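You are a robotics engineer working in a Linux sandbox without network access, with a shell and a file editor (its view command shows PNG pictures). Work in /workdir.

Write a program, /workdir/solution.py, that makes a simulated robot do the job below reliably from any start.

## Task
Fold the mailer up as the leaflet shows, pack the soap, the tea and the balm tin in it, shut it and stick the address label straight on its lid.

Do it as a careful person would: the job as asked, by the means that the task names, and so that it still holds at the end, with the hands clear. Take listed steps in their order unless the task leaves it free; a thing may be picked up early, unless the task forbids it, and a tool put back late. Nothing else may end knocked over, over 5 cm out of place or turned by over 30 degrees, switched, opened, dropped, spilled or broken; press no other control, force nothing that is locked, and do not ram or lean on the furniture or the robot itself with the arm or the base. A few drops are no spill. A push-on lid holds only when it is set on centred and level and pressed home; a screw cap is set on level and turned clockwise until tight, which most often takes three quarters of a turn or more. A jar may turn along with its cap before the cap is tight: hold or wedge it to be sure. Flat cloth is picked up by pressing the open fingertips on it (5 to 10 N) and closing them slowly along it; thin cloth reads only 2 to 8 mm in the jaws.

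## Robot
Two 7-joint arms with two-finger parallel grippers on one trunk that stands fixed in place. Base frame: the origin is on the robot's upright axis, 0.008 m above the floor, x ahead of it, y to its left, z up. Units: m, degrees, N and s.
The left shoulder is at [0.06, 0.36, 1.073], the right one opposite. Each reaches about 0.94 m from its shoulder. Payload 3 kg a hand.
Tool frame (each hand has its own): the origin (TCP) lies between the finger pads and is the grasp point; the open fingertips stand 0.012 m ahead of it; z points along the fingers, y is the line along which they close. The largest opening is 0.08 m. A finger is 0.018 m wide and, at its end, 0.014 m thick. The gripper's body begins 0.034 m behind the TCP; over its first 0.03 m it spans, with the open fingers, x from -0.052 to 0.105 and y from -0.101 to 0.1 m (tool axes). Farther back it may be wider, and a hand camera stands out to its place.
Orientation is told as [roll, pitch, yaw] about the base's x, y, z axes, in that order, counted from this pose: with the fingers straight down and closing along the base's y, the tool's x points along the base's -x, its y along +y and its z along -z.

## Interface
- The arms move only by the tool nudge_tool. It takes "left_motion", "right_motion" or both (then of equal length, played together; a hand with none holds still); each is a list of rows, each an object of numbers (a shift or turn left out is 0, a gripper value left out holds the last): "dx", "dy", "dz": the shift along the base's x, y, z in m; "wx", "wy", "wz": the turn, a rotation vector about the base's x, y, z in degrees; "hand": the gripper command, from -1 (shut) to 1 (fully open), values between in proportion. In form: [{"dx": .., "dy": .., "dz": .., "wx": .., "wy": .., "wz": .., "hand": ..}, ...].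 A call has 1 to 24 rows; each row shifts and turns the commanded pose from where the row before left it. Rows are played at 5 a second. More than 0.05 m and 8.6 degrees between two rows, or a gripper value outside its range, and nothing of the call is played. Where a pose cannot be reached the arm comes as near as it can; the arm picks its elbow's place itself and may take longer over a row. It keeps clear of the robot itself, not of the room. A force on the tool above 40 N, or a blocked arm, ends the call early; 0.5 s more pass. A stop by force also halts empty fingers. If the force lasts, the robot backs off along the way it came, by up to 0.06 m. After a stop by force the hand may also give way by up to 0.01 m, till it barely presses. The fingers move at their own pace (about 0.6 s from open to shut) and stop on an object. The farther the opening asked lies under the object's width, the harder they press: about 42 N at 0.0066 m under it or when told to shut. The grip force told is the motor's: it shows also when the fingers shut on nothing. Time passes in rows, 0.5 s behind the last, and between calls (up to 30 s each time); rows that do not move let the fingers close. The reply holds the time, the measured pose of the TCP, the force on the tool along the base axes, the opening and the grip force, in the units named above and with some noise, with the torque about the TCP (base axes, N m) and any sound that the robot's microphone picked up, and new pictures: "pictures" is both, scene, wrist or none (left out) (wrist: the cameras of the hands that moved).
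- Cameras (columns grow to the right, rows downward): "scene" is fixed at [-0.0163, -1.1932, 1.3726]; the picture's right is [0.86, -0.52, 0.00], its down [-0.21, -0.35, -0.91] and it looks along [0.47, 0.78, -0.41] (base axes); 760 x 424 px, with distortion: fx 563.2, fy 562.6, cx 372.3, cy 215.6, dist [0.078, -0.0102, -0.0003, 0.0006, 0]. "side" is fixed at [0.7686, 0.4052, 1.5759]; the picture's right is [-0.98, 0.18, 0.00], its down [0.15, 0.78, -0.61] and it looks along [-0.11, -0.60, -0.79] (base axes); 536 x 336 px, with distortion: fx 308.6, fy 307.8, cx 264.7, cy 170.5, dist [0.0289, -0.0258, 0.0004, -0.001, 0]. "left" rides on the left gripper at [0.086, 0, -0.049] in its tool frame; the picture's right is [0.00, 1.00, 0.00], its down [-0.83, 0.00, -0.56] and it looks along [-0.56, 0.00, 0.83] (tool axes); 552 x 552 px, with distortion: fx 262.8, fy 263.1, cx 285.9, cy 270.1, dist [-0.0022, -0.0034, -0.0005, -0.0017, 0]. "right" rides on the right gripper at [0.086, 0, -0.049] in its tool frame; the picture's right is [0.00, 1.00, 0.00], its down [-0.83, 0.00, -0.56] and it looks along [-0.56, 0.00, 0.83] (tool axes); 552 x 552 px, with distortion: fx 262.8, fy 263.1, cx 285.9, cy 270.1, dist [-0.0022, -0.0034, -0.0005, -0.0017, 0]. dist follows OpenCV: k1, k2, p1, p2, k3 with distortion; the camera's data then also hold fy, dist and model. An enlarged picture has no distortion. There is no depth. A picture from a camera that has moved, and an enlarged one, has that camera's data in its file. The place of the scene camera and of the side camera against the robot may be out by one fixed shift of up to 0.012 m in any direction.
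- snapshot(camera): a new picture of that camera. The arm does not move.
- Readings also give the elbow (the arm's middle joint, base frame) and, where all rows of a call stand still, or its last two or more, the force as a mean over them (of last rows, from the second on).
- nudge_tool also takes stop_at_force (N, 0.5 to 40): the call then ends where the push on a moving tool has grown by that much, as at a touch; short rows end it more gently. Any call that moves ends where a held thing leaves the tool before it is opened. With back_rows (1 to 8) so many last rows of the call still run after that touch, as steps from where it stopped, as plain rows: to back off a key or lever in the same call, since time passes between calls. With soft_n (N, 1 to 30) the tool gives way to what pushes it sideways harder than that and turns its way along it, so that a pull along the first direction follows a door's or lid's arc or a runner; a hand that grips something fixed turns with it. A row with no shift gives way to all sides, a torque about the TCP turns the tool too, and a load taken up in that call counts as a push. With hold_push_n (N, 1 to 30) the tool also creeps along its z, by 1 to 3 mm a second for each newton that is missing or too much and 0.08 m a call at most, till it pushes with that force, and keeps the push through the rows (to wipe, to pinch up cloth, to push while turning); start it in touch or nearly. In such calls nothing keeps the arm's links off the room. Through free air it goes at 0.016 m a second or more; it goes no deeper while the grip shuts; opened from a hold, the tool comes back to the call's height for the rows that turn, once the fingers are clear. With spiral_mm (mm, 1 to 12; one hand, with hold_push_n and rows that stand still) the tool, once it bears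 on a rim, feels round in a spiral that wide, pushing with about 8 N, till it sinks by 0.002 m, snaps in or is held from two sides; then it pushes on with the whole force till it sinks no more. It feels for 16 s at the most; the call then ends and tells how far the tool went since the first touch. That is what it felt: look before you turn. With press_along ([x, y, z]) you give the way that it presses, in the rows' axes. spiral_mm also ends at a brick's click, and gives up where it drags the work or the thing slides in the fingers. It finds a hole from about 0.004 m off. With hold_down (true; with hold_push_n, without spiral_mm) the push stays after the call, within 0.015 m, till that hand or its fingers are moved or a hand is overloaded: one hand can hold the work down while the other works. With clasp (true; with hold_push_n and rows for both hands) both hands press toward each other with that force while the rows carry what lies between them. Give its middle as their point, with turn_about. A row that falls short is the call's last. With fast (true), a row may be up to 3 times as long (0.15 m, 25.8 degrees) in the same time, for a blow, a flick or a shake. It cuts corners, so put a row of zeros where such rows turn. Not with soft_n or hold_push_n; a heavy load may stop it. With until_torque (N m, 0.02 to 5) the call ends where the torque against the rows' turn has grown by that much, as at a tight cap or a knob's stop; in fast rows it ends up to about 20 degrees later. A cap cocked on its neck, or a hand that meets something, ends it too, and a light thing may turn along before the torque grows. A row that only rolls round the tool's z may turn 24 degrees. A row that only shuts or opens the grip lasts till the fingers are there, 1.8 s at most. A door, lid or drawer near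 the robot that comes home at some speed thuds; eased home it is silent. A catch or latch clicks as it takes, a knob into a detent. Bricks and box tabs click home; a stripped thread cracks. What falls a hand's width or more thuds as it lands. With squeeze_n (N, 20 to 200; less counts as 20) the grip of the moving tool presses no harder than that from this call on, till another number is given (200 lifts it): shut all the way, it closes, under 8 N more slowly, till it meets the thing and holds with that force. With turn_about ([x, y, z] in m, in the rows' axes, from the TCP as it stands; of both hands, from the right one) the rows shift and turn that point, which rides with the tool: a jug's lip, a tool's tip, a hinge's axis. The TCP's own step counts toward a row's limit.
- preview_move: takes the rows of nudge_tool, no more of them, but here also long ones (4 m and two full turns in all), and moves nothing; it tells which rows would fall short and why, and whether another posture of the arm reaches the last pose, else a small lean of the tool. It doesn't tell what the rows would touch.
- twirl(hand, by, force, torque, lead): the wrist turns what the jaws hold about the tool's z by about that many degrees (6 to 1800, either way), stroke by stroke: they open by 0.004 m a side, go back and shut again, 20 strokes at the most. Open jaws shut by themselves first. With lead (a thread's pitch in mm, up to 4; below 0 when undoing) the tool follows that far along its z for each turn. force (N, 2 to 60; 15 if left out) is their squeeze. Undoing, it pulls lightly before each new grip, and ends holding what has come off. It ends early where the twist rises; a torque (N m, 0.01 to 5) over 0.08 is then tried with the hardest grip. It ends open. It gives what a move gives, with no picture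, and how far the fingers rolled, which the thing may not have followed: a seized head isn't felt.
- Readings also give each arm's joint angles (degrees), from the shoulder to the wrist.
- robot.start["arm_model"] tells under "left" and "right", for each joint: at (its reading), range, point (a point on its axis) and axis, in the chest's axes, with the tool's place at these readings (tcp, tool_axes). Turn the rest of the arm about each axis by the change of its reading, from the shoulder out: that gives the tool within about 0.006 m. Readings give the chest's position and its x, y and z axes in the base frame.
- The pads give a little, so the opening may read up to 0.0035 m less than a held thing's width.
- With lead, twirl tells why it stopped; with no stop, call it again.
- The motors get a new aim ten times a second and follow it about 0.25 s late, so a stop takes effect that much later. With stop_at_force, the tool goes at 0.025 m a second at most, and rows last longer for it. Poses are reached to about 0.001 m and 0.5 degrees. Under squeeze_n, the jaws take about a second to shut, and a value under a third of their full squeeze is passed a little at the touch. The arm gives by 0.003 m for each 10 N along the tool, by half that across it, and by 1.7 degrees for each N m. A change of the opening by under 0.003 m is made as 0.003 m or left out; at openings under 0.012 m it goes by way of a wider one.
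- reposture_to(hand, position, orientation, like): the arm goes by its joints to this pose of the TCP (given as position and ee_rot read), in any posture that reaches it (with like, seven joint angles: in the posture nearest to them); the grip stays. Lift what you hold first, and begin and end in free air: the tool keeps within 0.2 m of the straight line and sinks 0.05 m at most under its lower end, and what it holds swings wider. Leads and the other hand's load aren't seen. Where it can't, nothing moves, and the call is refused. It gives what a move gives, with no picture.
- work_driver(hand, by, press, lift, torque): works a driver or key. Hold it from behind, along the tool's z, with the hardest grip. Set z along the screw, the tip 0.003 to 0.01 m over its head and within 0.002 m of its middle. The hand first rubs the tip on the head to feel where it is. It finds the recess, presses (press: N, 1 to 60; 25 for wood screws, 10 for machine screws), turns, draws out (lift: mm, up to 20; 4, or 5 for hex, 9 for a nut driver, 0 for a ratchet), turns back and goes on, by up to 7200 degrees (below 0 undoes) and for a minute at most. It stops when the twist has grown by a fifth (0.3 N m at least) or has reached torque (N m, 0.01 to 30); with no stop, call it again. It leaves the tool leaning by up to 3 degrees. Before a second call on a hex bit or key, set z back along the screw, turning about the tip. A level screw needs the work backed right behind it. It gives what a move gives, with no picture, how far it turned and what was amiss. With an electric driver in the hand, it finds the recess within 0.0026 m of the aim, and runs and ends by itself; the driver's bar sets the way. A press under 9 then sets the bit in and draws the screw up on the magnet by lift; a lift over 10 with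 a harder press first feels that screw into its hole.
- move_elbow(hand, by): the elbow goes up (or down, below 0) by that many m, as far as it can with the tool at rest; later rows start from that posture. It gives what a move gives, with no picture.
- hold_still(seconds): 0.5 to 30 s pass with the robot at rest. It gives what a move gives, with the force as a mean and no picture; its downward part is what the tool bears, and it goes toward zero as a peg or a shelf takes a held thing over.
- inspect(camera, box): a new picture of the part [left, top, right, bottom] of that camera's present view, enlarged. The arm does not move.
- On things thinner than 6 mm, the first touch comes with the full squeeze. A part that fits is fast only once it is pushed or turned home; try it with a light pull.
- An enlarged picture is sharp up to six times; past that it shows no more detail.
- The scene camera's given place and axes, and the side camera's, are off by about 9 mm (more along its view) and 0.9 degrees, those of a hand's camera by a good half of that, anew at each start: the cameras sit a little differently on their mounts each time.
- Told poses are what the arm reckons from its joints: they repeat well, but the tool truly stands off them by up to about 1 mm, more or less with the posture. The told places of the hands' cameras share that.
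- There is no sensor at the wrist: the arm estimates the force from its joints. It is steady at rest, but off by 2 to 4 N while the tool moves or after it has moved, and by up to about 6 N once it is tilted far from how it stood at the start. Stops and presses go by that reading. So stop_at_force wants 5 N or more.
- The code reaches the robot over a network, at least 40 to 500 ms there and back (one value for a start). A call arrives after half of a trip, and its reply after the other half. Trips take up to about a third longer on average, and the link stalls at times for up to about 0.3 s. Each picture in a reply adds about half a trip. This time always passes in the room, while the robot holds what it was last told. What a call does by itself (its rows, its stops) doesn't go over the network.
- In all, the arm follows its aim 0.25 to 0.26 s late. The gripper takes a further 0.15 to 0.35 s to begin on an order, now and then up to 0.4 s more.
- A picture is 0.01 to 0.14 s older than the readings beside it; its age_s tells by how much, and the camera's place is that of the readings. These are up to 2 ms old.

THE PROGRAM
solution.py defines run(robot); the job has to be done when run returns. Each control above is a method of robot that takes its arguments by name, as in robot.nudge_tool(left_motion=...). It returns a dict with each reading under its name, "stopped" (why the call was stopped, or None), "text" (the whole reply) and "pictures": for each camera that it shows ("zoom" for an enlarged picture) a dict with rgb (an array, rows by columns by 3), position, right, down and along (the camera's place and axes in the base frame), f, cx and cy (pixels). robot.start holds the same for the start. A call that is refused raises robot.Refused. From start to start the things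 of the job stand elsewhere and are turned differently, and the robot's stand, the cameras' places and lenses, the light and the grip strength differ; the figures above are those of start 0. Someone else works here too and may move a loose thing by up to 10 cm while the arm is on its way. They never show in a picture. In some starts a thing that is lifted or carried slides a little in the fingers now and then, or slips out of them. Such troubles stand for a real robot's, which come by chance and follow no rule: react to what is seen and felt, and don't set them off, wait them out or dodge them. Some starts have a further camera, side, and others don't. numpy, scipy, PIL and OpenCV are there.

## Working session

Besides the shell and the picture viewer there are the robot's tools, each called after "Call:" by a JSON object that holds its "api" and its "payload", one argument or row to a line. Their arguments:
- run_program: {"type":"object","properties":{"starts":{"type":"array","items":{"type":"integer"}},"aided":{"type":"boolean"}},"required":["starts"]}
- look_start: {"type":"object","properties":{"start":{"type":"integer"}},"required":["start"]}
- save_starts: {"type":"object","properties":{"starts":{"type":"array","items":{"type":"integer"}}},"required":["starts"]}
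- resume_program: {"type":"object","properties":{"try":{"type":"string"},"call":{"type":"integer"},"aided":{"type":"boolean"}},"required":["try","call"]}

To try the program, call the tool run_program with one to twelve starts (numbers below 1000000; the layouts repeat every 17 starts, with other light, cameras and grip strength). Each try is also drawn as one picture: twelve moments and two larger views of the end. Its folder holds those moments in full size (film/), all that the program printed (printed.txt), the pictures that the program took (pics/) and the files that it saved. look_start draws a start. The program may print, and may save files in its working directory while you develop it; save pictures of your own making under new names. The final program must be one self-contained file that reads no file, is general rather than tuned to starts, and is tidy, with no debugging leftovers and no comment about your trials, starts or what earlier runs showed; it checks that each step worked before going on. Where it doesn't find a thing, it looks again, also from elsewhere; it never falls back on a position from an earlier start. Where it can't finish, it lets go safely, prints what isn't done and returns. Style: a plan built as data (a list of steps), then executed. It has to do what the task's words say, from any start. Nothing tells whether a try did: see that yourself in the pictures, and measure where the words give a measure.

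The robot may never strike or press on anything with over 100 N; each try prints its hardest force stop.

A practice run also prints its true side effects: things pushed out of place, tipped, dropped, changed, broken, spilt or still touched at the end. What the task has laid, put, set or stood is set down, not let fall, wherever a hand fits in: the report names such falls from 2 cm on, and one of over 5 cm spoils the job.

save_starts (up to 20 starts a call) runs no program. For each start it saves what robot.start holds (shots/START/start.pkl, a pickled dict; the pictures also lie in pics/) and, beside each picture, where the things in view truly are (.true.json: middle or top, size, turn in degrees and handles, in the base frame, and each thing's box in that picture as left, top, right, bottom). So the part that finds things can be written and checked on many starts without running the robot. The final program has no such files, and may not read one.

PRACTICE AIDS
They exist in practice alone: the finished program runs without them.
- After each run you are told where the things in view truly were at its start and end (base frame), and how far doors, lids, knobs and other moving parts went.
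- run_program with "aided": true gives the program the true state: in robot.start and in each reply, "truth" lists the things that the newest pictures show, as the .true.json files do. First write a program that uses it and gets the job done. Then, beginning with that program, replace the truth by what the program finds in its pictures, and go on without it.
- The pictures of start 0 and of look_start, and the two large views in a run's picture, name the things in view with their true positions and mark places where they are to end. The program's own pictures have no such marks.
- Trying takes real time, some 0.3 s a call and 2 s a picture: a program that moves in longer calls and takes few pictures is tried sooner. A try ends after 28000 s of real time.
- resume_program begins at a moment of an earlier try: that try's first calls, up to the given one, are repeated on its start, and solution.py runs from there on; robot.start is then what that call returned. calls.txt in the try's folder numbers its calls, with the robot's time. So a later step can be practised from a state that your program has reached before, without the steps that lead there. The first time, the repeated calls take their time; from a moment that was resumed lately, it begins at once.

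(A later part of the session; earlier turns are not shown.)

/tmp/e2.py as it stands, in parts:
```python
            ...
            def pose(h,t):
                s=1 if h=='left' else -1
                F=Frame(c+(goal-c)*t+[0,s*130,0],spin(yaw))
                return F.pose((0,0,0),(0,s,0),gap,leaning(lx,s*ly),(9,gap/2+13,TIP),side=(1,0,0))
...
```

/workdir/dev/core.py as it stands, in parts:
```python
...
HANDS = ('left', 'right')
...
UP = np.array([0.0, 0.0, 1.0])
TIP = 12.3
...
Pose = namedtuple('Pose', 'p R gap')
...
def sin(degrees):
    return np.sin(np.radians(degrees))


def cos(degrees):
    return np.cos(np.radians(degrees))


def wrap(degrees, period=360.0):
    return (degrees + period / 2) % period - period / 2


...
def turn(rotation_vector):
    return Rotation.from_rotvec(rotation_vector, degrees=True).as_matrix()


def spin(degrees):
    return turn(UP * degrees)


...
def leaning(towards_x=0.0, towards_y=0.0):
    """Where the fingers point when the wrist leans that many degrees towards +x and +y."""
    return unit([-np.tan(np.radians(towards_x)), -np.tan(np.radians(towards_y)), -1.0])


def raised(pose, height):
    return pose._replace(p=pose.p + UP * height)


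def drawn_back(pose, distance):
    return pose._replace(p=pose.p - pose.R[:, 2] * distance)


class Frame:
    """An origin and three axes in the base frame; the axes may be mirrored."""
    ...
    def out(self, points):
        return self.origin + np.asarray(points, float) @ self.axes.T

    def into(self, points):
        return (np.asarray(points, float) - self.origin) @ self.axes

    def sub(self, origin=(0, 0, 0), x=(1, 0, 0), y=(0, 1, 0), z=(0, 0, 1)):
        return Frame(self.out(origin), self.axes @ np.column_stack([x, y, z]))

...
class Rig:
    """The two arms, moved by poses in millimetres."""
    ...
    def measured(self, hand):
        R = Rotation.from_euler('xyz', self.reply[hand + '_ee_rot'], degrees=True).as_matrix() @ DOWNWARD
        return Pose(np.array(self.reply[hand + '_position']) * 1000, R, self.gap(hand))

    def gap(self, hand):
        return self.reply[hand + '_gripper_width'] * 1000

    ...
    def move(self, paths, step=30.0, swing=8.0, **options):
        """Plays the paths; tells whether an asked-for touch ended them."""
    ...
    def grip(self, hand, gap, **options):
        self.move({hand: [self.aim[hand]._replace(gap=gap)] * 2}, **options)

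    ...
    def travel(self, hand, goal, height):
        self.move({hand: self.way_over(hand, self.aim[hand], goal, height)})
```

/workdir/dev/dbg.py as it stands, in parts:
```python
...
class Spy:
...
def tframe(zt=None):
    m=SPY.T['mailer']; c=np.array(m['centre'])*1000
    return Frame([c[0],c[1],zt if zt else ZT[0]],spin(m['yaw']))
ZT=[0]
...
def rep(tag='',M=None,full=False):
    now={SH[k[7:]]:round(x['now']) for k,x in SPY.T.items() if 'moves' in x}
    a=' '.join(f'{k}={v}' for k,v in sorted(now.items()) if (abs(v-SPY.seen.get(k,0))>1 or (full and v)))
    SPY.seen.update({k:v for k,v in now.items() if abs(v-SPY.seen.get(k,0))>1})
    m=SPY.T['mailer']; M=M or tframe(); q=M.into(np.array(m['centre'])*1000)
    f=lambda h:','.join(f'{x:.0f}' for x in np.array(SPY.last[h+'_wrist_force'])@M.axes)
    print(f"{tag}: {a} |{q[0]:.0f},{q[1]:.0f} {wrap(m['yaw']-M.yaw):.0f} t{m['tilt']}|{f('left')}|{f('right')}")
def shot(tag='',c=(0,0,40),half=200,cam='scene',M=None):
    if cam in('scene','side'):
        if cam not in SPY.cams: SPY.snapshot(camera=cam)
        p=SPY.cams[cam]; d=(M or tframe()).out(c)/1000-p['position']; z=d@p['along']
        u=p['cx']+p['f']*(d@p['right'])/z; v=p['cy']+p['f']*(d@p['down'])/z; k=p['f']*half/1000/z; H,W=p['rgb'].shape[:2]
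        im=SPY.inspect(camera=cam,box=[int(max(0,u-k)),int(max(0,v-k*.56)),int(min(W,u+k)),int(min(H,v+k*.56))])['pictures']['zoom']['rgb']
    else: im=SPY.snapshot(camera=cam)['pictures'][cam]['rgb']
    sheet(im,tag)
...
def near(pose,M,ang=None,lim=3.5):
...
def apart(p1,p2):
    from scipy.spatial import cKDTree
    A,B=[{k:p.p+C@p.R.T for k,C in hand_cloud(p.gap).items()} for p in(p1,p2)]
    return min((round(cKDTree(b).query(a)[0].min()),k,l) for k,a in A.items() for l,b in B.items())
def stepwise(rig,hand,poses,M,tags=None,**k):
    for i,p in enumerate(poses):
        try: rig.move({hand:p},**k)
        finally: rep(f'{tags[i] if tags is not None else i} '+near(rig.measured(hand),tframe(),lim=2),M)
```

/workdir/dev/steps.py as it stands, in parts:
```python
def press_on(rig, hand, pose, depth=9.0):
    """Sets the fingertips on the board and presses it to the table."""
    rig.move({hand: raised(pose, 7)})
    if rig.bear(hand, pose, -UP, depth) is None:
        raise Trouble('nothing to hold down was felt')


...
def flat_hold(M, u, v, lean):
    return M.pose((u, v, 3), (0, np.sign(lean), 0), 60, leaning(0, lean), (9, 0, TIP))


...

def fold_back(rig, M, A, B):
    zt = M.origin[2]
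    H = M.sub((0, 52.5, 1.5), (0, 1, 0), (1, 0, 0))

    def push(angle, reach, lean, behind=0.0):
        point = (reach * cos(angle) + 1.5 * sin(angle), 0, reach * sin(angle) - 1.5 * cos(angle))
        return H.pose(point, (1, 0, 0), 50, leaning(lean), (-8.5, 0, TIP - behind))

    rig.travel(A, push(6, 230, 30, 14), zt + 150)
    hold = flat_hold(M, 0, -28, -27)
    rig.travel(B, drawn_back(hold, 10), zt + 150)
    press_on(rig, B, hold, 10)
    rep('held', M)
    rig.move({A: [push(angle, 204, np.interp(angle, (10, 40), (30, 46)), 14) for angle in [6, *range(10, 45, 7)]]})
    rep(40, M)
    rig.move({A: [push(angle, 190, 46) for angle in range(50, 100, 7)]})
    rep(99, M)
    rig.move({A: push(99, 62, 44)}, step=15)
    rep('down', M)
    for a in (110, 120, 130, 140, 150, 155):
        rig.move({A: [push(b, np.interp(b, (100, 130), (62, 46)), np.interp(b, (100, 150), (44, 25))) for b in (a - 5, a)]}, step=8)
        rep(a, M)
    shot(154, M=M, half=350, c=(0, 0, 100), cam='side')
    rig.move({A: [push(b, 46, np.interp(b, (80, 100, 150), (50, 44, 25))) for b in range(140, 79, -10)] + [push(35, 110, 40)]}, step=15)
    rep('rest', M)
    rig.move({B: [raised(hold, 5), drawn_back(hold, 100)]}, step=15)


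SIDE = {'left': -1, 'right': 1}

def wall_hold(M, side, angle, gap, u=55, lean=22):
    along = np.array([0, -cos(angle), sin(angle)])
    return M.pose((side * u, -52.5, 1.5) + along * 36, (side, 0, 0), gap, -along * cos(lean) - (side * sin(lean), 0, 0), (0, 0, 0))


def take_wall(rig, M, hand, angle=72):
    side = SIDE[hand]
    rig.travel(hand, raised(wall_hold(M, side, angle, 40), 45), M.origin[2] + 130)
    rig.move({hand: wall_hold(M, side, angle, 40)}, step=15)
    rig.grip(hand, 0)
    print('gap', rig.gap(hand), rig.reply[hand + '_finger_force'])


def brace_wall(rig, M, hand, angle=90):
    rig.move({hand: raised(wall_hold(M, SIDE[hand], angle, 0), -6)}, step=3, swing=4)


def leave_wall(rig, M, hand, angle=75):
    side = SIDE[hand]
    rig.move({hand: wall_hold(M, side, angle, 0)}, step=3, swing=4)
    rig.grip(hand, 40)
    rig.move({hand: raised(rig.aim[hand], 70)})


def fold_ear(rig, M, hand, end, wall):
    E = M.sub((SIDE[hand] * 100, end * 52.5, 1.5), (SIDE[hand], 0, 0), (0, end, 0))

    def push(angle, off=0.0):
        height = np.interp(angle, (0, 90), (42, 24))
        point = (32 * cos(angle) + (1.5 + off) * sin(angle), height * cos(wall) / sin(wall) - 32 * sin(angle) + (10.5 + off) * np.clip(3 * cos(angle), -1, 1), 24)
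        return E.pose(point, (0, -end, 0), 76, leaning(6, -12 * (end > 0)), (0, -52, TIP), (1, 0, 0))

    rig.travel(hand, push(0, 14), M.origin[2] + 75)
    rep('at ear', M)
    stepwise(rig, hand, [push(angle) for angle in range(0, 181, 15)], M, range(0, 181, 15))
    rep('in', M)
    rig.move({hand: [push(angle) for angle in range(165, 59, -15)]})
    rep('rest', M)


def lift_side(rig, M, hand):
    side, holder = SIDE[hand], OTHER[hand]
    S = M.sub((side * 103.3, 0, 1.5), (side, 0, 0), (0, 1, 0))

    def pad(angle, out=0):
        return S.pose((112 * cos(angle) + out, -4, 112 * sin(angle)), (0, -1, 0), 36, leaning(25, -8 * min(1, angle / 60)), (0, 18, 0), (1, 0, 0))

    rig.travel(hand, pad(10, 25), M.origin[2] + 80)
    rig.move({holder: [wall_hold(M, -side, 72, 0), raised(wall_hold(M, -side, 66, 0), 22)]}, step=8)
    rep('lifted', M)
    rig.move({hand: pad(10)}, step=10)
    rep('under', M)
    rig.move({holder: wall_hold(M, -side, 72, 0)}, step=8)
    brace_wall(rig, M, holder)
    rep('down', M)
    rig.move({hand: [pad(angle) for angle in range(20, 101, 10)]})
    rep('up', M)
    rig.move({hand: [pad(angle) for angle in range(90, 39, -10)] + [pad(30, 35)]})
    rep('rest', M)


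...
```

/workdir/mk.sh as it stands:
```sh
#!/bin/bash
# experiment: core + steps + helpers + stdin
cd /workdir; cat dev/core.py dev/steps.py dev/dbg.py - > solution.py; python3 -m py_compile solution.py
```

Call:
{"api": "resume_program", "payload": {
  "try": "045_start15",
  "call": 100,
  "aided": true
}}

```text
start 15: the program ran to its end; ended at 233 s after 15 calls; force stops 0; side effects: order box front is still touched; picture: runs/046_start15/film.png
truly, at the start (base frame, m): mailer middle [0.647, -0.155, 0.733], turned -1.0 degrees; soap middle [0.563, 0.153, 0.743], turned -77.0 degrees; mailer inside top [0.648, -0.151, 0.735], turned -1.0 degrees; tea middle [0.764, 0.209, 0.743], turned -60.0 degrees; balm tin middle [0.639, -0.331, 0.742], turned 17.0 degrees; address label middle [0.814, -0.453, 0.807], turned -118.0 degrees; mailer left front ear middle [0.524, -0.232, 0.733], turned to -0.0 degrees (shut 90.0, open 0.0); mailer left inner wall middle [0.455, -0.153, 0.733], turned to -0.0 degrees (shut 90.0, open 0.0); mailer left wall top middle [0.486, -0.153, 0.733], turned to -0.0 degrees (shut 90.0, open 0.0); mailer left outer wall middle [0.516, -0.153, 0.733], turned to -0.0 degrees (shut 90.0, open 0.0); mailer left lid wing middle [0.538, 0.005, 0.733], turned to 0.0 degrees (shut 90.0, open 0.0); mailer left back ear middle [0.526, -0.075, 0.733], turned to 0.0 degrees (shut 90.0, open 0.0); mailer front wall middle [0.646, -0.235, 0.733], turned to -0.0 degrees (shut 90.0, open 0.0); mailer tuck flap middle [0.651, 0.078, 0.733], turned to -0.0 degrees (shut 90.0, open 0.0); mailer lid middle [0.65, 0.003, 0.733], turned to -0.0 degrees (shut 90.0, open 0.0); mailer back wall middle [0.649, -0.075, 0.733],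 turned to -0.0 degrees (shut 90.0, open 0.0)
truly, at the end (base frame, m): mailer middle [0.603, 0.001, 0.733], turned -90.0 degrees; soap middle [0.495, 0.296, 0.743], turned -45.0 degrees; mailer inside top [0.607, 0.001, 0.735], turned -90.0 degrees; tea middle [0.772, 0.238, 0.743], turned -84.0 degrees; balm tin middle [0.639, -0.331, 0.742], turned 17.0 degrees; address label middle [0.814, -0.453, 0.807], turned -118.0 degrees; mailer left inner wall middle [0.604, 0.114, 0.794], turned to 72.9 degrees (shut 90.0, open 0.0); mailer front wall middle [0.55, 0.001, 0.76], turned to 89.8 degrees (shut 90.0, open 0.0); mailer right front ear middle [0.549, -0.122, 0.759], turned to -0.8 degrees (shut 90.0, open 0.0); mailer left wall top middle [0.604, 0.138, 0.78], turned to 31.4 degrees (shut 90.0, open 0.0); mailer left front ear middle [0.574, 0.101, 0.759], turned to 89.6 degrees (shut 90.0, open 0.0); mailer left outer wall middle [0.604, 0.121, 0.755], turned to 52.0 degrees (shut 90.0, open 0.0); mailer left back ear middle [0.641, 0.102, 0.764], turned to 85.6 degrees (shut 90.0, open 0.0); mailer right outer wall middle [0.602, -0.13, 0.733], turned to 0.5 degrees (shut 90.0, open 0.0); mailer left lid wing middle [0.7, 0.112, 0.829], turned to -1.4 degrees (shut 90.0, open 0.0); mailer right wall top middle [0.602, -0.161, 0.734], turned to -0.0 degrees (shut 90.0, open 0.0)
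truly, parts that move: mailer left front ear turns from 90 (shut) to 0 (open) degrees: -0 at the start, -0 to 90.4 on the way, 89.6 at the end; mailer left inner wall turns from 90 (shut) to 0 (open) degrees: -0 at the start, -0.2 to 123.3 on the way, 72.9 at the end; mailer left wall top turns from 90 (shut) to 0 (open) degrees: -0 at the start, -0 to 59.9 on the way, 31.4 at the end; mailer left outer wall turns from 90 (shut) to 0 (open) degrees: -0 at the start, -0 to 90.5 on the way, 52 at the end; mailer left lid wing turns from 90 (shut) to 0 (open) degrees: 0 at the start, -1.4 to 0 on the way, -1.4 at the end; mailer left back ear turns from 90 (shut) to 0 (open) degrees: 0 at the start, 0 to 93.9 on the way, 85.6 at the end; mailer front wall turns from 90 (shut) to 0 (open) degrees: -0 at the start, -0 to 92 on the way, 89.8 at the end; mailer tuck flap turns from 90 (shut) to 0 (open) degrees: -0 at the start, -0 to -0 on the way, -0 at the end
10.9: B=78 F=90 LBe=90 LFe=90 LI=123 LO=90 LT=52 |2,-0 0 t0|-0,-0,4|-2,0,7
[]
9.799999999999999: LT=54 |2,-0 0 t0|-1,-0,3|-1,1,7
[]
9.0: B=80 LI=121 LT=58 |2,-0 0 t0|-1,-1,3|-2,-0,8
[]
9.0:  |2,-0 0 t0|-1,1,0|-0,1,7
[]
9.0: LT=60 |2,-0 0 t0|-2,-2,5|-0,-0,7
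[]
9.0:  |2,-0 0 t0|-0,0,0|1,0,7
[]
9.0:  |2,-0 0 t0|-0,-1,3|0,-0,7
[]
9.0:  |3,-0 0 t0|-0,-1,2|0,1,5
[]
8
open: B=80 F=90 LBe=89 LFe=90 LI=107 LO=89 LT=49 LW=-1 RFe=-1 |2,-0 0 t0|2,1,1|0,0,7
open: B=74 F=90 LBe=86 LFe=90 LI=73 LO=52 LT=31 LW=-1 RFe=-1 |2,-0 0 t0|1,0,1|0,0,6
```

```bash
cd /workdir && ./mk.sh <<'E'
def run(robot):
    rig=Rig(Spy(robot)); ZT[0]=731.6
    for h in HANDS: rig.aim[h]=rig.aim[h]._replace(gap=0)
    M=tframe(); hand='left'
    P=lambda w,gap: M.pose((-99.2,-8,w),(0,-1,0),gap)
    rig.move({hand:P(24,0)}); rig.grip(hand,12.5); rep(rig.gap(hand),M,True)
    for w in (16,12,8,4,0,-3):
        rig.move({hand:P(w,12.5)},step=3); rep(f'{w} {M.into(rig.measured(hand).p)[2]-TIP:.1f}',M)
    for _ in range(3):
        rig.reply = rig.robot.hold_still(seconds=5); rep(rig.gap(hand), M)
    rig.grip(hand,0); rep(rig.gap(hand),M)
    print(SPY.n)
    rig.grip(hand, 40); rep('open', M,True)
    rig.move({hand: raised(rig.aim[hand], 90)}); rep('open', M,True)
    shot('w', cam=hand); shot('s', M=M, c=(0, 0, 60), half=200, cam='side');shot('s', M=M, c=(0, 0, 60), half=200)
E
```

```text
(no output)
```

Call:
{"api": "resume_program", "payload": {
  "try": "046_start15",
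  "call": 108,
  "aided": true
}}

```text
start 15: the program crashed; ended at 237 s after 8 calls; force stops 1, the hardest at 42 N; side effects: order box front is still touched; order box left side is still touched; order box left inner is still touched; order box left roll is still touched; picture: runs/047_start15/film.png
truly, at the start (base frame, m): mailer middle [0.647, -0.155, 0.733], turned -1.0 degrees; soap middle [0.563, 0.153, 0.743], turned -77.0 degrees; mailer inside top [0.648, -0.151, 0.735], turned -1.0 degrees; tea middle [0.764, 0.209, 0.743], turned -60.0 degrees; balm tin middle [0.639, -0.331, 0.742], turned 17.0 degrees; address label middle [0.814, -0.453, 0.807], turned -118.0 degrees; mailer left front ear middle [0.524, -0.232, 0.733], turned to -0.0 degrees (shut 90.0, open 0.0); mailer left inner wall middle [0.455, -0.153, 0.733], turned to -0.0 degrees (shut 90.0, open 0.0); mailer left wall top middle [0.486, -0.153, 0.733], turned to -0.0 degrees (shut 90.0, open 0.0); mailer left outer wall middle [0.516, -0.153, 0.733], turned to -0.0 degrees (shut 90.0, open 0.0); mailer left lid wing middle [0.538, 0.005, 0.733], turned to 0.0 degrees (shut 90.0, open 0.0); mailer left back ear middle [0.526, -0.075, 0.733], turned to 0.0 degrees (shut 90.0, open 0.0); mailer front wall middle [0.646, -0.235, 0.733], turned to -0.0 degrees (shut 90.0, open 0.0); mailer tuck flap middle [0.651, 0.078, 0.733], turned to -0.0 degrees (shut 90.0, open 0.0); mailer lid middle [0.65, 0.003, 0.733], turned to -0.0 degrees (shut 90.0, open 0.0); mailer back wall middle [0.649, -0.075, 0.733], turned to -0.0 degrees (shut 90.0, open 0.0)
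truly, at the end (base frame, m): mailer middle [0.605, -0.001, 0.733], turned -91.0 degrees; soap middle [0.495, 0.296, 0.743], turned -45.0 degrees; mailer inside top [0.609, -0.001, 0.735], turned -91.0 degrees; tea middle [0.772, 0.238, 0.743], turned -84.0 degrees; balm tin middle [0.639, -0.331, 0.742], turned 17.0 degrees; address label middle [0.814, -0.453, 0.807], turned -118.0 degrees; mailer left outer wall middle [0.606, 0.103, 0.761], turned to 89.9 degrees (shut 90.0, open 0.0); mailer left inner wall middle [0.606, 0.095, 0.764], turned to 111.0 degrees (shut 90.0, open 0.0); mailer left front ear middle [0.576, 0.1, 0.759], turned to 89.5 degrees (shut 90.0, open 0.0); mailer left wall top middle [0.606, 0.1, 0.79], turned to 64.6 degrees (shut 90.0, open 0.0); mailer left back ear middle [0.639, 0.099, 0.763], turned to 89.5 degrees (shut 90.0, open 0.0); mailer front wall middle [0.552, 0.0, 0.761], turned to 89.6 degrees (shut 90.0, open 0.0); mailer right front ear middle [0.55, -0.123, 0.76], turned to -0.8 degrees (shut 90.0, open 0.0); mailer right outer wall middle [0.603, -0.132, 0.734], turned to 0.5 degrees (shut 90.0, open 0.0); mailer back wall middle [0.661, -0.001, 0.761], turned to 81.2 degrees (shut 90.0, open 0.0); mailer left lid wing middle [0.691, 0.111, 0.833], turned to -1.4 degrees (shut 90.0, open 0.0)
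truly, parts that move: mailer left front ear turns from 90 (shut) to 0 (open) degrees: -0 at the start, -0 to 90.1 on the way, 89.5 at the end; mailer left inner wall turns from 90 (shut) to 0 (open) degrees: -0 at the start, -0 to 123.3 on the way, 111 at the end; mailer left wall top turns from 90 (shut) to 0 (open) degrees: -0 at the start, -0 to 68.2 on the way, 64.6 at the end; mailer left outer wall turns from 90 (shut) to 0 (open) degrees: -0 at the start, -0 to 90.5 on the way, 89.9 at the end; mailer left lid wing turns from 90 (shut) to 0 (open) degrees: 0 at the start, -1.4 to 0 on the way, -1.4 at the end; mailer left back ear turns from 90 (shut) to 0 (open) degrees: 0 at the start, 0 to 90 on the way, 89.5 at the end; mailer front wall turns from 90 (shut) to 0 (open) degrees: -0 at the start, -0 to 89.8 on the way, 89.6 at the end; mailer tuck flap turns from 90 (shut) to 0 (open) degrees: -0 at the start, -0 to -0 on the way, -0 at the end
12.6: B=80 F=90 LBe=90 LFe=90 LI=119 LO=90 LT=54 LW=-1 RFe=-1 |0,1 -1 t0|-1,0,-0|2,1,5
16 16.2:  |0,1 -1 t0|-1,1,4|2,-0,6
12 15.1: LT=57 |0,1 -1 t0|-2,-1,11|1,0,5
8 14.6: LI=113 LT=62 |0,1 -1 t0|-4,-3,20|1,0,6
4 14.7: LI=110 LT=64 |0,1 -1 t0|-4,-4,25|1,1,5
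0 14.3: LI=106 LT=68 |0,1 -1 t0|-5,-8,34|1,2,3
  >>8 stopped in row 1 (left hand): the force on the tool passed its limit at 42 N (the readings are from after the stop); the commanded
Traceback (most recent call last):
  File "solution.py", line 525, in run
    rig.move({hand:P(w,12.5)},step=3); rep(f'{w} {M.into(rig.measured(hand).p)[2]-TIP:.1f}',M)
    ~~~~~~~~^^^^^^^^^^^^^^^^^^^^^^^^^
  File "solution.py", line 151, in move
    raise Trouble(self.reply['stopped'])
<run_path>.Trouble: stopped in row 1 (left hand): the force on the tool passed its limit at 42 N (the readings are from after the stop); the commanded pose is now the measured one
```

```bash
cd /workdir
python3 - <<'E'
s=open('/workdir/dev/steps.py').read()
i=s.index('def fold_back'); j=s.index("SIDE = {")
s=s[:i]+'''def fold_back(rig, M, A, B):
    zt = M.origin[2]
    H = M.sub((0, 52.5, 1.5), (0, 1, 0), (1, 0, 0))

    def push(angle, reach, lean, behind=0.0, give=0.0):
        point = (reach * cos(angle) + (1.5 - give) * sin(angle), 0, reach * sin(angle) - (1.5 - give) * cos(angle))
        return H.pose(point, (1, 0, 0), 50, leaning(lean), (-8.5, 0, TIP - behind))

    def over(angle, firm=1):
        return push(angle, np.interp(angle, (100, 125), (62, 50)), np.interp(angle, (80, 100, 150), (50, 44, 25)),
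                    give=firm * np.interp(angle, (100, 135, 150), (2, 7, 13)))

    rig.travel(A, push(6, 230, 30, 14), zt + 150)
    hold = flat_hold(M, 0, -43, -29)
    rig.travel(B, drawn_back(hold, 10), zt + 150)
    press_on(rig, B, hold, 11)
    rep('held', M)
    rig.move({A: [push(angle, 204, np.interp(angle, (10, 40), (30, 46)), 14) for angle in [6, *range(10, 45, 7)]] + [push(angle, 190, 46) for angle in range(50, 100, 7)]})
    rig.move({A: push(99, 62, 44)}, step=15)
    rep('down', M)
    rig.move({A: [over(angle) for angle in range(105, 131, 5)]})
    stepwise(rig, A, [over(angle) for angle in range(135, 166, 5)], M, range(135, 166, 5))
    print(apart(rig.measured(A), rig.measured(B)))
    rig.move({A: [over(angle, 0.3) for angle in range(160, 79, -8)] + [push(35, 110, 40)]}, step=15)
    rep('rest', M)
    rig.move({B: [raised(hold, 5), drawn_back(hold, 100)]}, step=15)


'''+s[j:]
open('/workdir/dev/steps.py','w').write(s)
E
./mk.sh <<'E'
def run(robot):
    rig=Rig(Spy(robot)); ZT[0]=731.6
    M=tframe(); fold_back(rig,M,'left','right'); rep('end',M,True); print(SPY.n)
E
```

```text
(no output)
```

Call:
{"api": "resume_program", "payload": {
  "try": "035_start15",
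  "call": 31,
  "aided": true
}}

```text
start 15: the program crashed; ended at 74 s after 4 calls; force stops 1, the hardest at 41 N; side effects: order box front is still touched; picture: runs/048_start15/film.png
truly, at the start (base frame, m): mailer middle [0.647, -0.155, 0.733], turned -1.0 degrees; soap middle [0.563, 0.153, 0.743], turned -77.0 degrees; mailer inside top [0.648, -0.151, 0.735], turned -1.0 degrees; tea middle [0.764, 0.209, 0.743], turned -60.0 degrees; balm tin middle [0.639, -0.331, 0.742], turned 17.0 degrees; address label middle [0.814, -0.453, 0.807], turned -118.0 degrees; mailer left front ear middle [0.524, -0.232, 0.733], turned to -0.0 degrees (shut 90.0, open 0.0); mailer left inner wall middle [0.455, -0.153, 0.733], turned to -0.0 degrees (shut 90.0, open 0.0); mailer left wall top middle [0.486, -0.153, 0.733], turned to -0.0 degrees (shut 90.0, open 0.0); mailer left outer wall middle [0.516, -0.153, 0.733], turned to -0.0 degrees (shut 90.0, open 0.0); mailer left lid wing middle [0.538, 0.005, 0.733], turned to 0.0 degrees (shut 90.0, open 0.0); mailer left back ear middle [0.526, -0.075, 0.733], turned to 0.0 degrees (shut 90.0, open 0.0); mailer front wall middle [0.646, -0.235, 0.733], turned to -0.0 degrees (shut 90.0, open 0.0); mailer tuck flap middle [0.651, 0.078, 0.733], turned to -0.0 degrees (shut 90.0, open 0.0); mailer lid middle [0.65, 0.003, 0.733], turned to -0.0 degrees (shut 90.0, open 0.0); mailer back wall middle [0.649, -0.075, 0.733], turned to -0.0 degrees (shut 90.0, open 0.0)
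truly, at the end (base frame, m): mailer middle [0.608, 0.037, 0.733], turned 0.0 degrees; soap middle [0.495, 0.296, 0.743], turned -45.0 degrees; mailer inside top [0.608, 0.041, 0.735], turned 0.0 degrees; tea middle [0.772, 0.24, 0.743], turned -87.0 degrees; address label middle [0.814, -0.453, 0.807], turned -118.0 degrees; mailer front wall middle [0.608, -0.03, 0.756], turned to 56.3 degrees (shut 90.0, open 0.0); mailer tuck flap middle [0.607, 0.268, 0.764], turned to 0.0 degrees (shut 90.0, open 0.0); mailer lid middle [0.607, 0.194, 0.751], turned to -0.0 degrees (shut 90.0, open 0.0); mailer right front ear middle [0.731, -0.029, 0.755], turned to -0.9 degrees (shut 90.0, open 0.0); mailer left front ear middle [0.486, -0.031, 0.755], turned to -0.9 degrees (shut 90.0, open 0.0); mailer back wall middle [0.608, 0.117, 0.738], turned to 9.6 degrees (shut 90.0, open 0.0); mailer right outer wall middle [0.739, 0.038, 0.733], turned to 0.0 degrees (shut 90.0, open 0.0); mailer left outer wall middle [0.477, 0.037, 0.733], turned to 0.1 degrees (shut 90.0, open 0.0); mailer right lid wing middle [0.719, 0.196, 0.752], turned to 0.3 degrees (shut 90.0, open 0.0); mailer left lid wing middle [0.495, 0.194, 0.751], turned to 0.1 degrees (shut 90.0, open 0.0); mailer right wall top middle [0.77, 0.038, 0.733], turned to 0.0 degrees (shut 90.0, open 0.0)
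truly, parts that move: mailer left front ear turns from 90 (shut) to 0 (open) degrees: -0 at the start, -0.9 to -0 on the way, -0.9 at the end; mailer left inner wall turns from 90 (shut) to 0 (open) degrees: -0 at the start, -0 to -0 on the way, -0 at the end; mailer left wall top turns from 90 (shut) to 0 (open) degrees: -0 at the start, -0 to -0 on the way, -0 at the end; mailer left outer wall turns from 90 (shut) to 0 (open) degrees: -0 at the start, -0 to 0.1 on the way, 0.1 at the end; mailer left lid wing turns from 90 (shut) to 0 (open) degrees: 0 at the start, 0 to 0.1 on the way, 0.1 at the end; mailer left back ear turns from 90 (shut) to 0 (open) degrees: 0 at the start, 0 to 0.2 on the way, 0.2 at the end; mailer front wall turns from 90 (shut) to 0 (open) degrees: -0 at the start, -0 to 70.1 on the way, 56.3 at the end; mailer tuck flap turns from 90 (shut) to 0 (open) degrees: -0 at the start, -0 to -0 on the way, 0 at the end
  >>4 stopped in row 5 (right hand): the force on the tool passed its limit at 41 N (the readings are from after the stop); the commande
Traceback (most recent call last):
  File "solution.py", line 520, in run
    M=tframe(); fold_back(rig,M,'left','right'); rep('end',M,True); print(SPY.n)
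                ~~~~~~~~~^^^^^^^^^^^^^^^^^^^^^^
  File "solution.py", line 297, in fold_back
    press_on(rig, B, hold, 11)
    ~~~~~~~~^^^^^^^^^^^^^^^^^^
  File "solution.py", line 198, in press_on
    if rig.bear(hand, pose, -UP, depth) is None:
       ~~~~~~~~^^^^^^^^^^^^^^^^^^^^^^^^
  File "solution.py", line 165, in bear
    self.move({hand: pose._replace(p=pose.p + way * depth)}, step=4)
    ~~~~~~~~~^^^^^^^^^^^^^^^^^^^^^^^^^^^^^^^^^^^^^^^^^^^^^^^^^^^^^^^
  File "solution.py", line 151, in move
    raise Trouble(self.reply['stopped'])
<run_path>.Trouble: stopped in row 5 (right hand): the force on the tool passed its limit at 41 N (the readings are from after the stop); the commanded pose is now the measured one
```

```bash
cd /workdir && sed -i 's/hold = flat_hold(M, 0, -43, -29)/hold = flat_hold(M, 0, -28, -27)/' dev/steps.py && ./mk.sh <<'E'
def run(robot):
    rig=Rig(Spy(robot)); ZT[0]=731.6
    for h in HANDS: rig.aim[h]=rig.aim[h]._replace(gap=0)
    M=tframe(); hand='left'; H='right'
    rep('start',M,True)
    p=rig.aim[hand]; Rr=turn(M.axes[:,1]*4); o=M.out((-103.3,0,1.5))
    rig.move({hand:Pose(o+Rr@(p.p-o)-UP*4,Rr@p.R,0)},step=2,swing=1); rep('rolled',M)
    rig.grip(H,50); rep('let go',M)
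    T=lambda v,w: M.pose((50,v,w),(1,0,0),70,leaning(20),(0,35,0),(0,1,0))
    rig.move({H:[raised(rig.aim[H],60)]})
    rig.travel(H,T(165,165),ZT[0]+215); rep('behind',M)
    stepwise(rig,H,[T(52.5+195*cos(a),195*sin(a)) for a in (70,80,90,100,105)],M)
    print(rig.gap(hand),SPY.n); shot('s', M=M, c=(0, 0, 60), half=200, cam='side')
    P=lambda w,gap: M.pose((-100,-8,w),(0,-1,0),gap)
    rig.move({hand:P(22,0)}); rep(rig.gap(hand),M,True)
    rig.grip(hand,12.5); rep(rig.gap(hand),M)
    for w in (14,10,6,2):
        rig.move({hand:P(w,12.5)},step=3); rep(f'{w} {M.into(rig.measured(hand).p)[2]-TIP:.1f}',M)
    rig.grip(hand,0); rep(rig.gap(hand),M)
    print(SPY.n)
    rig.grip(hand, 40)
    rig.move({hand: raised(rig.aim[hand], 90)}); rep('open', M,True)
    shot('w', cam=hand); shot('s', M=M, c=(0, 0, 60), half=200, cam='side');shot('s', M=M, c=(0, 0, 60), half=200)
E
```

```text
(no output)
```

Call:
{"api": "resume_program", "payload": {
  "try": "045_start15",
  "call": 96,
  "aided": true
}}

```text
start 15: the program crashed; ended at 199 s after 17 calls; force stops 1, the hardest at 43 N; side effects: order box flap is still touched; order box left side is still touched; order box left inner is still touched; order box left roll is still touched; picture: runs/049_start15/film.png
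truly, at the start (base frame, m): mailer middle [0.647, -0.155, 0.733], turned -1.0 degrees; soap middle [0.563, 0.153, 0.743], turned -77.0 degrees; mailer inside top [0.648, -0.151, 0.735], turned -1.0 degrees; tea middle [0.764, 0.209, 0.743], turned -60.0 degrees; balm tin middle [0.639, -0.331, 0.742], turned 17.0 degrees; address label middle [0.814, -0.453, 0.807], turned -118.0 degrees; mailer left front ear middle [0.524, -0.232, 0.733], turned to -0.0 degrees (shut 90.0, open 0.0); mailer left inner wall middle [0.455, -0.153, 0.733], turned to -0.0 degrees (shut 90.0, open 0.0); mailer left wall top middle [0.486, -0.153, 0.733], turned to -0.0 degrees (shut 90.0, open 0.0); mailer left outer wall middle [0.516, -0.153, 0.733], turned to -0.0 degrees (shut 90.0, open 0.0); mailer left lid wing middle [0.538, 0.005, 0.733], turned to 0.0 degrees (shut 90.0, open 0.0); mailer left back ear middle [0.526, -0.075, 0.733], turned to 0.0 degrees (shut 90.0, open 0.0); mailer front wall middle [0.646, -0.235, 0.733], turned to -0.0 degrees (shut 90.0, open 0.0); mailer tuck flap middle [0.651, 0.078, 0.733], turned to -0.0 degrees (shut 90.0, open 0.0); mailer lid middle [0.65, 0.003, 0.733], turned to -0.0 degrees (shut 90.0, open 0.0); mailer back wall middle [0.649, -0.075, 0.733], turned to -0.0 degrees (shut 90.0, open 0.0)
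truly, at the end (base frame, m): mailer middle [0.586, 0.007, 0.733], turned -104.0 degrees; soap middle [0.495, 0.296, 0.743], turned -45.0 degrees; mailer inside top [0.59, 0.006, 0.735], turned -104.0 degrees; tea middle [0.772, 0.238, 0.743], turned -84.0 degrees; balm tin middle [0.639, -0.331, 0.742], turned 17.0 degrees; address label middle [0.814, -0.453, 0.807], turned -118.0 degrees; mailer left outer wall middle [0.61, 0.107, 0.761], turned to 90.4 degrees (shut 90.0, open 0.0); mailer left inner wall middle [0.608, 0.1, 0.765], turned to 121.9 degrees (shut 90.0, open 0.0); mailer left front ear middle [0.576, 0.112, 0.763], turned to 89.9 degrees (shut 90.0, open 0.0); mailer left wall top middle [0.61, 0.104, 0.79], turned to 52.8 degrees (shut 90.0, open 0.0); mailer left back ear middle [0.643, 0.096, 0.763], turned to 89.9 degrees (shut 90.0, open 0.0); mailer tuck flap middle [0.618, -0.001, 0.91], turned to -1.0 degrees (shut 90.0, open 0.0); mailer left lid wing middle [0.662, 0.104, 0.838], turned to -1.4 degrees (shut 90.0, open 0.0); mailer right lid wing middle [0.609, -0.114, 0.837], turned to 0.1 degrees (shut 90.0, open 0.0); mailer front wall middle [0.53, 0.021, 0.76], turned to 79.5 degrees (shut 90.0, open 0.0); mailer lid middle [0.635, -0.005, 0.837], turned to 24.3 degrees (shut 90.0, open 0.0)
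truly, parts that move: mailer left front ear turns from 90 (shut) to 0 (open) degrees: -0 at the start, -0 to 90.4 on the way, 89.9 at the end; mailer left inner wall turns from 90 (shut) to 0 (open) degrees: -0 at the start, -0.2 to 122.2 on the way, 121.9 at the end; mailer left wall top turns from 90 (shut) to 0 (open) degrees: -0 at the start, -0 to 52.8 on the way, 52.8 at the end; mailer left outer wall turns from 90 (shut) to 0 (open) degrees: -0 at the start, -0 to 90.5 on the way, 90.4 at the end; mailer left lid wing turns from 90 (shut) to 0 (open) degrees: 0 at the start, -1.4 to 0 on the way, -1.4 at the end; mailer left back ear turns from 90 (shut) to 0 (open) degrees: 0 at the start, 0 to 93.9 on the way, 89.9 at the end; mailer front wall turns from 90 (shut) to 0 (open) degrees: -0 at the start, -0 to 92 on the way, 79.5 at the end; mailer tuck flap turns from 90 (shut) to 0 (open) degrees: -0 at the start, -2.7 to 1.7 on the way, -1 at the end
start: B=71 F=90 LBe=89 LFe=90 LI=112 LO=89 LT=40 LW=-1 RFe=-1 |0,0 0 t0|10,-2,6|-5,1,8
rolled: LI=114 LT=42 |0,0 0 t0|-1,-5,18|-5,2,7
let go: F=77 |0,0 0 t0|-1,-5,18|-0,0,-0
behind: B=74 Lid=-18 |0,0 0 t0|-1,-4,17|-0,0,0
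0 f-/Tk -1x48: Lid=-4 |0,1 -1 t0|-1,-3,17|0,1,-0
1 f-/Tk -1x116: LT=44 Lid=9 |0,1 -1 t0|-1,-2,16|0,2,-0
2 f-/Tk -1x101: Lid=23 |0,1 -1 t0|-1,-3,16|-0,4,-0
3 f-/Tk -0: LT=46 Lid=36 Tk=2 |1,-1 -2 t0|-2,-3,16|-0,3,0
4 f-/Tk -1x6: B=76 LI=116 Lid=38 Tk=-3 |3,-7 -5 t0|-2,-5,14|3,7,3
21.1 9
20.2: B=76 F=78 LBe=90 LFe=89 LI=117 LO=90 LT=49 LW=-1 Lid=30 RFe=-1 Tk=-2 |-6,-15 -11 t0|1,-5,10|1,6,5
19.900000000000002:  |-6,-15 -11 t0|0,-5,9|0,6,6
14 20.0: B=78 F=79 LI=122 |-6,-15 -11 t0|-4,-8,23|0,5,5
10 16.0: Lid=28 Tk=-1 |-6,-15 -12 t0|-6,-7,24|1,6,5
6 15.9:  |-6,-15 -12 t0|-5,-8,31|1,7,5
  >>17 the left wrist leant on something, up to 12 N | stopped in row 2 (left hand): the force on the tool passed its limit at 43 N (the 
Traceback (most recent call last):
  File "solution.py", line 535, in run
    rig.move({hand:P(w,12.5)},step=3); rep(f'{w} {M.into(rig.measured(hand).p)[2]-TIP:.1f}',M)
    ~~~~~~~~^^^^^^^^^^^^^^^^^^^^^^^^^
  File "solution.py", line 151, in move
    raise Trouble(self.reply['stopped'])
<run_path>.Trouble: stopped in row 2 (left hand): the force on the tool passed its limit at 43 N (the readings are from after the stop); the commanded pose is now the measured one
```

```bash
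cd /workdir
python3 - <<'E'
s=open('/workdir/dev/steps.py').read()
s=s.replace('''    rig.move({A: [over(angle) for angle in range(105, 131, 5)]})
    stepwise(rig, A, [over(angle) for angle in range(135, 166, 5)], M, range(135, 166, 5))
    print(apart(rig.measured(A), rig.measured(B)))
    rig.move({A: [over(angle, 0.3) for angle in range(160, 79, -8)]''','''    rig.move({A: [over(angle) for angle in range(105, 141, 5)]})
    rep('over', M)
    rig.move({A: [over(angle, 0.3) for angle in range(136, 79, -8)]''')
i=s.index('def fold_ear'); j=s.index("def lift_side")
s=s[:i]+'''def fold_ear(rig, M, hand, end, wall, first=0):
    E = M.sub((SIDE[hand] * 100, end * 52.5, 1.5), (SIDE[hand], 0, 0), (0, end, 0))

    def push(angle, off=0.0):
        point = (32 * cos(angle) + (1.5 + off) * sin(angle), 30 * cos(wall) / sin(wall) - 32 * sin(angle) + (10.5 + off) * np.clip(3 * cos(angle), -1, 1), 26)
        forward = np.interp(angle, (35, 70, 110, 150), (0, 26, 26, 14)) * (end > 0)
        return E.pose(point, (0, -end, 0), 44, leaning(15, -forward), (0, -36, TIP), (1, 0, 0))

    rig.travel(hand, push(first, 14), M.origin[2] + 85)
    rep('at ear', M)
    rig.move({hand: [push(angle) for angle in range(first, 61, 10)]})
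    rep('60 ' + near(rig.measured(hand), tframe(), lim=2), M)
    rig.move({hand: [push(angle) for angle in range(70, 181, 10)]})
    rep('in', M)
    rig.move({hand: [push(angle) for angle in range(165, 59, -15)]})
    rep('rest', M)


'''+s[j:]
open('/workdir/dev/steps.py','w').write(s)
E
./mk.sh <<'E'
def run(robot):
    rig=Rig(Spy(robot)); ZT[0]=731.6
    M=tframe(); A,B='left','right'; zt=ZT[0]
    H = M.sub((0, -52.5, 1.5), (0, -1, 0), (1, 0, 0))
    def push(angle,deep=0):
        return H.pose((44 * cos(angle) + 1.5 * sin(angle), 0, 44 * sin(angle) - 1.5 * cos(angle)-deep), (1, 0, 0), 50, leaning(30), (np.interp(angle,(145,175),(-8.5,8.5)), 0, TIP))
    rig.move({B:[push(a) for a in range(170,59,-10)]}); rep('rest',M,True)
    rig.move({hand: raised(rig.aim[hand], 120) for hand in HANDS})
    M=tframe(); fold_back(rig,M,A,B); M=tframe()
    rig.move({'left':rig.aim['left']._replace(p=rig.aim['left'].p+(0,110,0))})
    N=Frame([600,0,ZT[0]],spin(-90))
    rig.travel('left',N.pose((-300,-50,200),(0,-1,0),76),ZT[0]+200)
    take_wall(rig,M,'right',78); rep('taken',M)
    rig.move({'right':[wall_hold(Frame(M.origin+(N.origin-M.origin)*t,spin(M.yaw+wrap(N.yaw-M.yaw)*t)),1,78,0) for t in np.linspace(0,1,13)[1:]]})
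    M=N
    brace_wall(rig,M,'right'); rep('braced',M); print(SPY.n)
    fold_ear(rig,M,'left',-1,90,-50)
    fold_ear(rig,M,'left',1,70)
    rig.travel('left',N.pose((-250,-50,130),(0,-1,0),76),ZT[0]+80)
    leave_wall(rig,M,'right',83)
    rig.travel('right',N.pose((250,-50,130),(0,-1,0),76),ZT[0]+130)
    rep('left',M); M=tframe()
    take_wall(rig,M,'left',83); brace_wall(rig,M,'left')
    fold_ear(rig,M,'right',-1,90,-50)
    fold_ear(rig,M,'right',1,66)
    rig.travel('right',N.pose((250,-50,130),(0,-1,0),76),ZT[0]+80)
    rep('end',M,True); print(SPY.n); shot('end',M=M,half=250,c=(0,0,60))
E
```

```text
(no output)
```

Call:
{"api": "resume_program", "payload": {
  "try": "044_start15",
  "call": 41,
  "aided": true
}}

```text
start 15: the program crashed; ended at 79 s after 1 calls; force stops 1, the hardest at 44 N; side effects: order box is still touched; order box front is still touched; picture: runs/050_start15/film.png
truly, at the start (base frame, m): mailer middle [0.647, -0.155, 0.733], turned -1.0 degrees; soap middle [0.563, 0.153, 0.743], turned -77.0 degrees; mailer inside top [0.648, -0.151, 0.735], turned -1.0 degrees; tea middle [0.764, 0.209, 0.743], turned -60.0 degrees; balm tin middle [0.639, -0.331, 0.742], turned 17.0 degrees; address label middle [0.814, -0.453, 0.807], turned -118.0 degrees; mailer left front ear middle [0.524, -0.232, 0.733], turned to -0.0 degrees (shut 90.0, open 0.0); mailer left inner wall middle [0.455, -0.153, 0.733], turned to -0.0 degrees (shut 90.0, open 0.0); mailer left wall top middle [0.486, -0.153, 0.733], turned to -0.0 degrees (shut 90.0, open 0.0); mailer left outer wall middle [0.516, -0.153, 0.733], turned to -0.0 degrees (shut 90.0, open 0.0); mailer left lid wing middle [0.538, 0.005, 0.733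], turned to 0.0 degrees (shut 90.0, open 0.0); mailer left back ear middle [0.526, -0.075, 0.733], turned to 0.0 degrees (shut 90.0, open 0.0); mailer front wall middle [0.646, -0.235, 0.733], turned to -0.0 degrees (shut 90.0, open 0.0); mailer tuck flap middle [0.651, 0.078, 0.733], turned to -0.0 degrees (shut 90.0, open 0.0); mailer lid middle [0.65, 0.003, 0.733], turned to -0.0 degrees (shut 90.0, open 0.0); mailer back wall middle [0.649, -0.075, 0.733], turned to -0.0 degrees (shut 90.0, open 0.0)
truly, at the end (base frame, m): mailer middle [0.611, 0.035, 0.733], turned 0.0 degrees; soap middle [0.495, 0.296, 0.743], turned -45.0 degrees; mailer inside top [0.611, 0.039, 0.735], turned 0.0 degrees; tea middle [0.775, 0.244, 0.743], turned -92.0 degrees; address label middle [0.814, -0.453, 0.807], turned -118.0 degrees; mailer front wall middle [0.611, 0.007, 0.745], turned to 154.0 degrees (shut 90.0, open 0.0); mailer back wall middle [0.611, 0.115, 0.737], turned to 7.6 degrees (shut 90.0, open 0.0); mailer right front ear middle [0.723, -0.003, 0.762], turned to -59.0 degrees (shut 90.0, open 0.0); mailer left front ear middle [0.499, -0.003, 0.762], turned to -59.0 degrees (shut 90.0, open 0.0); mailer lid middle [0.611, 0.192, 0.747], turned to -0.5 degrees (shut 90.0, open 0.0); mailer right back ear middle [0.734, 0.113, 0.737], turned to 0.0 degrees (shut 90.0, open 0.0); mailer left back ear middle [0.488, 0.113, 0.737], turned to 0.2 degrees (shut 90.0, open 0.0); mailer right outer wall middle [0.742, 0.035, 0.734], turned to 0.7 degrees (shut 90.0, open 0.0); mailer left outer wall middle [0.48, 0.035, 0.733], turned to 0.6 degrees (shut 90.0, open 0.0); mailer right wall top middle [0.773, 0.035, 0.734], turned to 0.0 degrees (shut 90.0, open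 0.0); mailer right lid wing middle [0.723, 0.193, 0.747], turned to 0.2 degrees (shut 90.0, open 0.0)
truly, parts that move: mailer left front ear turns from 90 (shut) to 0 (open) degrees: -0 at the start, -75.4 to -0 on the way, -59 at the end; mailer left inner wall turns from 90 (shut) to 0 (open) degrees: -0 at the start, -0 to -0 on the way, -0 at the end; mailer left wall top turns from 90 (shut) to 0 (open) degrees: -0 at the start, -0 to -0 on the way, -0 at the end; mailer left outer wall turns from 90 (shut) to 0 (open) degrees: -0 at the start, -0 to 0.7 on the way, 0.6 at the end; mailer left lid wing turns from 90 (shut) to 0 (open) degrees: 0 at the start, 0 to 0.1 on the way, 0.1 at the end; mailer left back ear turns from 90 (shut) to 0 (open) degrees: 0 at the start, 0 to 0.2 on the way, 0.2 at the end; mailer front wall turns from 90 (shut) to 0 (open) degrees: -0 at the start, -0 to 160.3 on the way, 154 at the end; mailer tuck flap turns from 90 (shut) to 0 (open) degrees: -0 at the start, -0 to -0 on the way, -0 at the end
  >>1 stopped in row 2 (right hand): the force on the tool passed its limit at 44 N (the readings are from after the stop); the commande
Traceback (most recent call last):
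  File "solution.py", line 525, in run
    rig.move({B:[push(a) for a in range(170,59,-10)]}); rep('rest',M,True)
    ~~~~~~~~^^^^^^^^^^^^^^^^^^^^^^^^^^^^^^^^^^^^^^^^^^
  File "solution.py", line 151, in move
    raise Trouble(self.reply['stopped'])
<run_path>.Trouble: stopped in row 2 (right hand): the force on the tool passed its limit at 44 N (the readings are from after the stop); the commanded pose is now the measured one
```

```bash
cd /workdir && cat > /tmp/e.py <<'E'
def run(robot):
    rig=Rig(Spy(robot)); ZT[0]=731.6
    M=tframe(); A,B='left','right'; zt=ZT[0]
    H = M.sub((0, -52.5, 1.5), (0, -1, 0), (1, 0, 0))
    def push(angle,firm=1):
        give=firm*np.interp(angle,(60,130,140,150),(0,4,7,11))
        return H.pose((50 * cos(angle) + (1.5-give) * sin(angle), 0, 50 * sin(angle) - (1.5-give) * cos(angle)), (1, 0, 0), 50, leaning(np.interp(angle,(140,160),(30,20))), (-8.5, 0, TIP))
    rig.travel(B,push(50),zt+120)
    rig.travel(A,raised(flat_hold(M,0,49,29),15),zt+120); press_on(rig,A,flat_hold(M,0,49,29),10)
    rig.move({B:[push(a) for a in range(60,141,10)]}); rep(140,M)
    stepwise(rig,B,[push(a) for a in (150,155,160,163)],M); print(apart(rig.measured(A), rig.measured(B)))
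    rig.move({B:[push(a,.4) for a in range(160,59,-10)]}); rep('rest',M,True)
    rig.move({hand: raised(rig.aim[hand], 120) for hand in HANDS})
    M=tframe(); fold_back(rig,M,A,B); M=tframe()
    rig.move({'left':rig.aim['left']._replace(p=rig.aim['left'].p+(0,110,0))})
    N=Frame([600,0,ZT[0]],spin(-90))
    rig.travel('left',N.pose((-300,-50,200),(0,-1,0),76),ZT[0]+200)
    take_wall(rig,M,'right',78); rep('taken',M)
    rig.move({'right':[wall_hold(Frame(M.origin+(N.origin-M.origin)*t,spin(M.yaw+wrap(N.yaw-M.yaw)*t)),1,78,0) for t in np.linspace(0,1,13)[1:]]})
    M=N
    brace_wall(rig,M,'right'); rep('braced',M); print(SPY.n)
    fold_ear(rig,M,'left',-1,90,-50)
    fold_ear(rig,M,'left',1,70)
    rig.travel('left',N.pose((-250,-50,130),(0,-1,0),76),ZT[0]+80)
    leave_wall(rig,M,'right',83)
    rig.travel('right',N.pose((250,-50,130),(0,-1,0),76),ZT[0]+130)
    rep('left',M); M=tframe()
    take_wall(rig,M,'left',83); brace_wall(rig,M,'left')
    fold_ear(rig,M,'right',-1,90,-50)
    fold_ear(rig,M,'right',1,66)
    rig.travel('right',N.pose((250,-50,130),(0,-1,0),76),ZT[0]+80)
    rep('end',M,True); print(SPY.n); shot('end',M=M,half=250,c=(0,0,60))
E
./mk.sh < /tmp/e.py
```

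```text
(no output)
```

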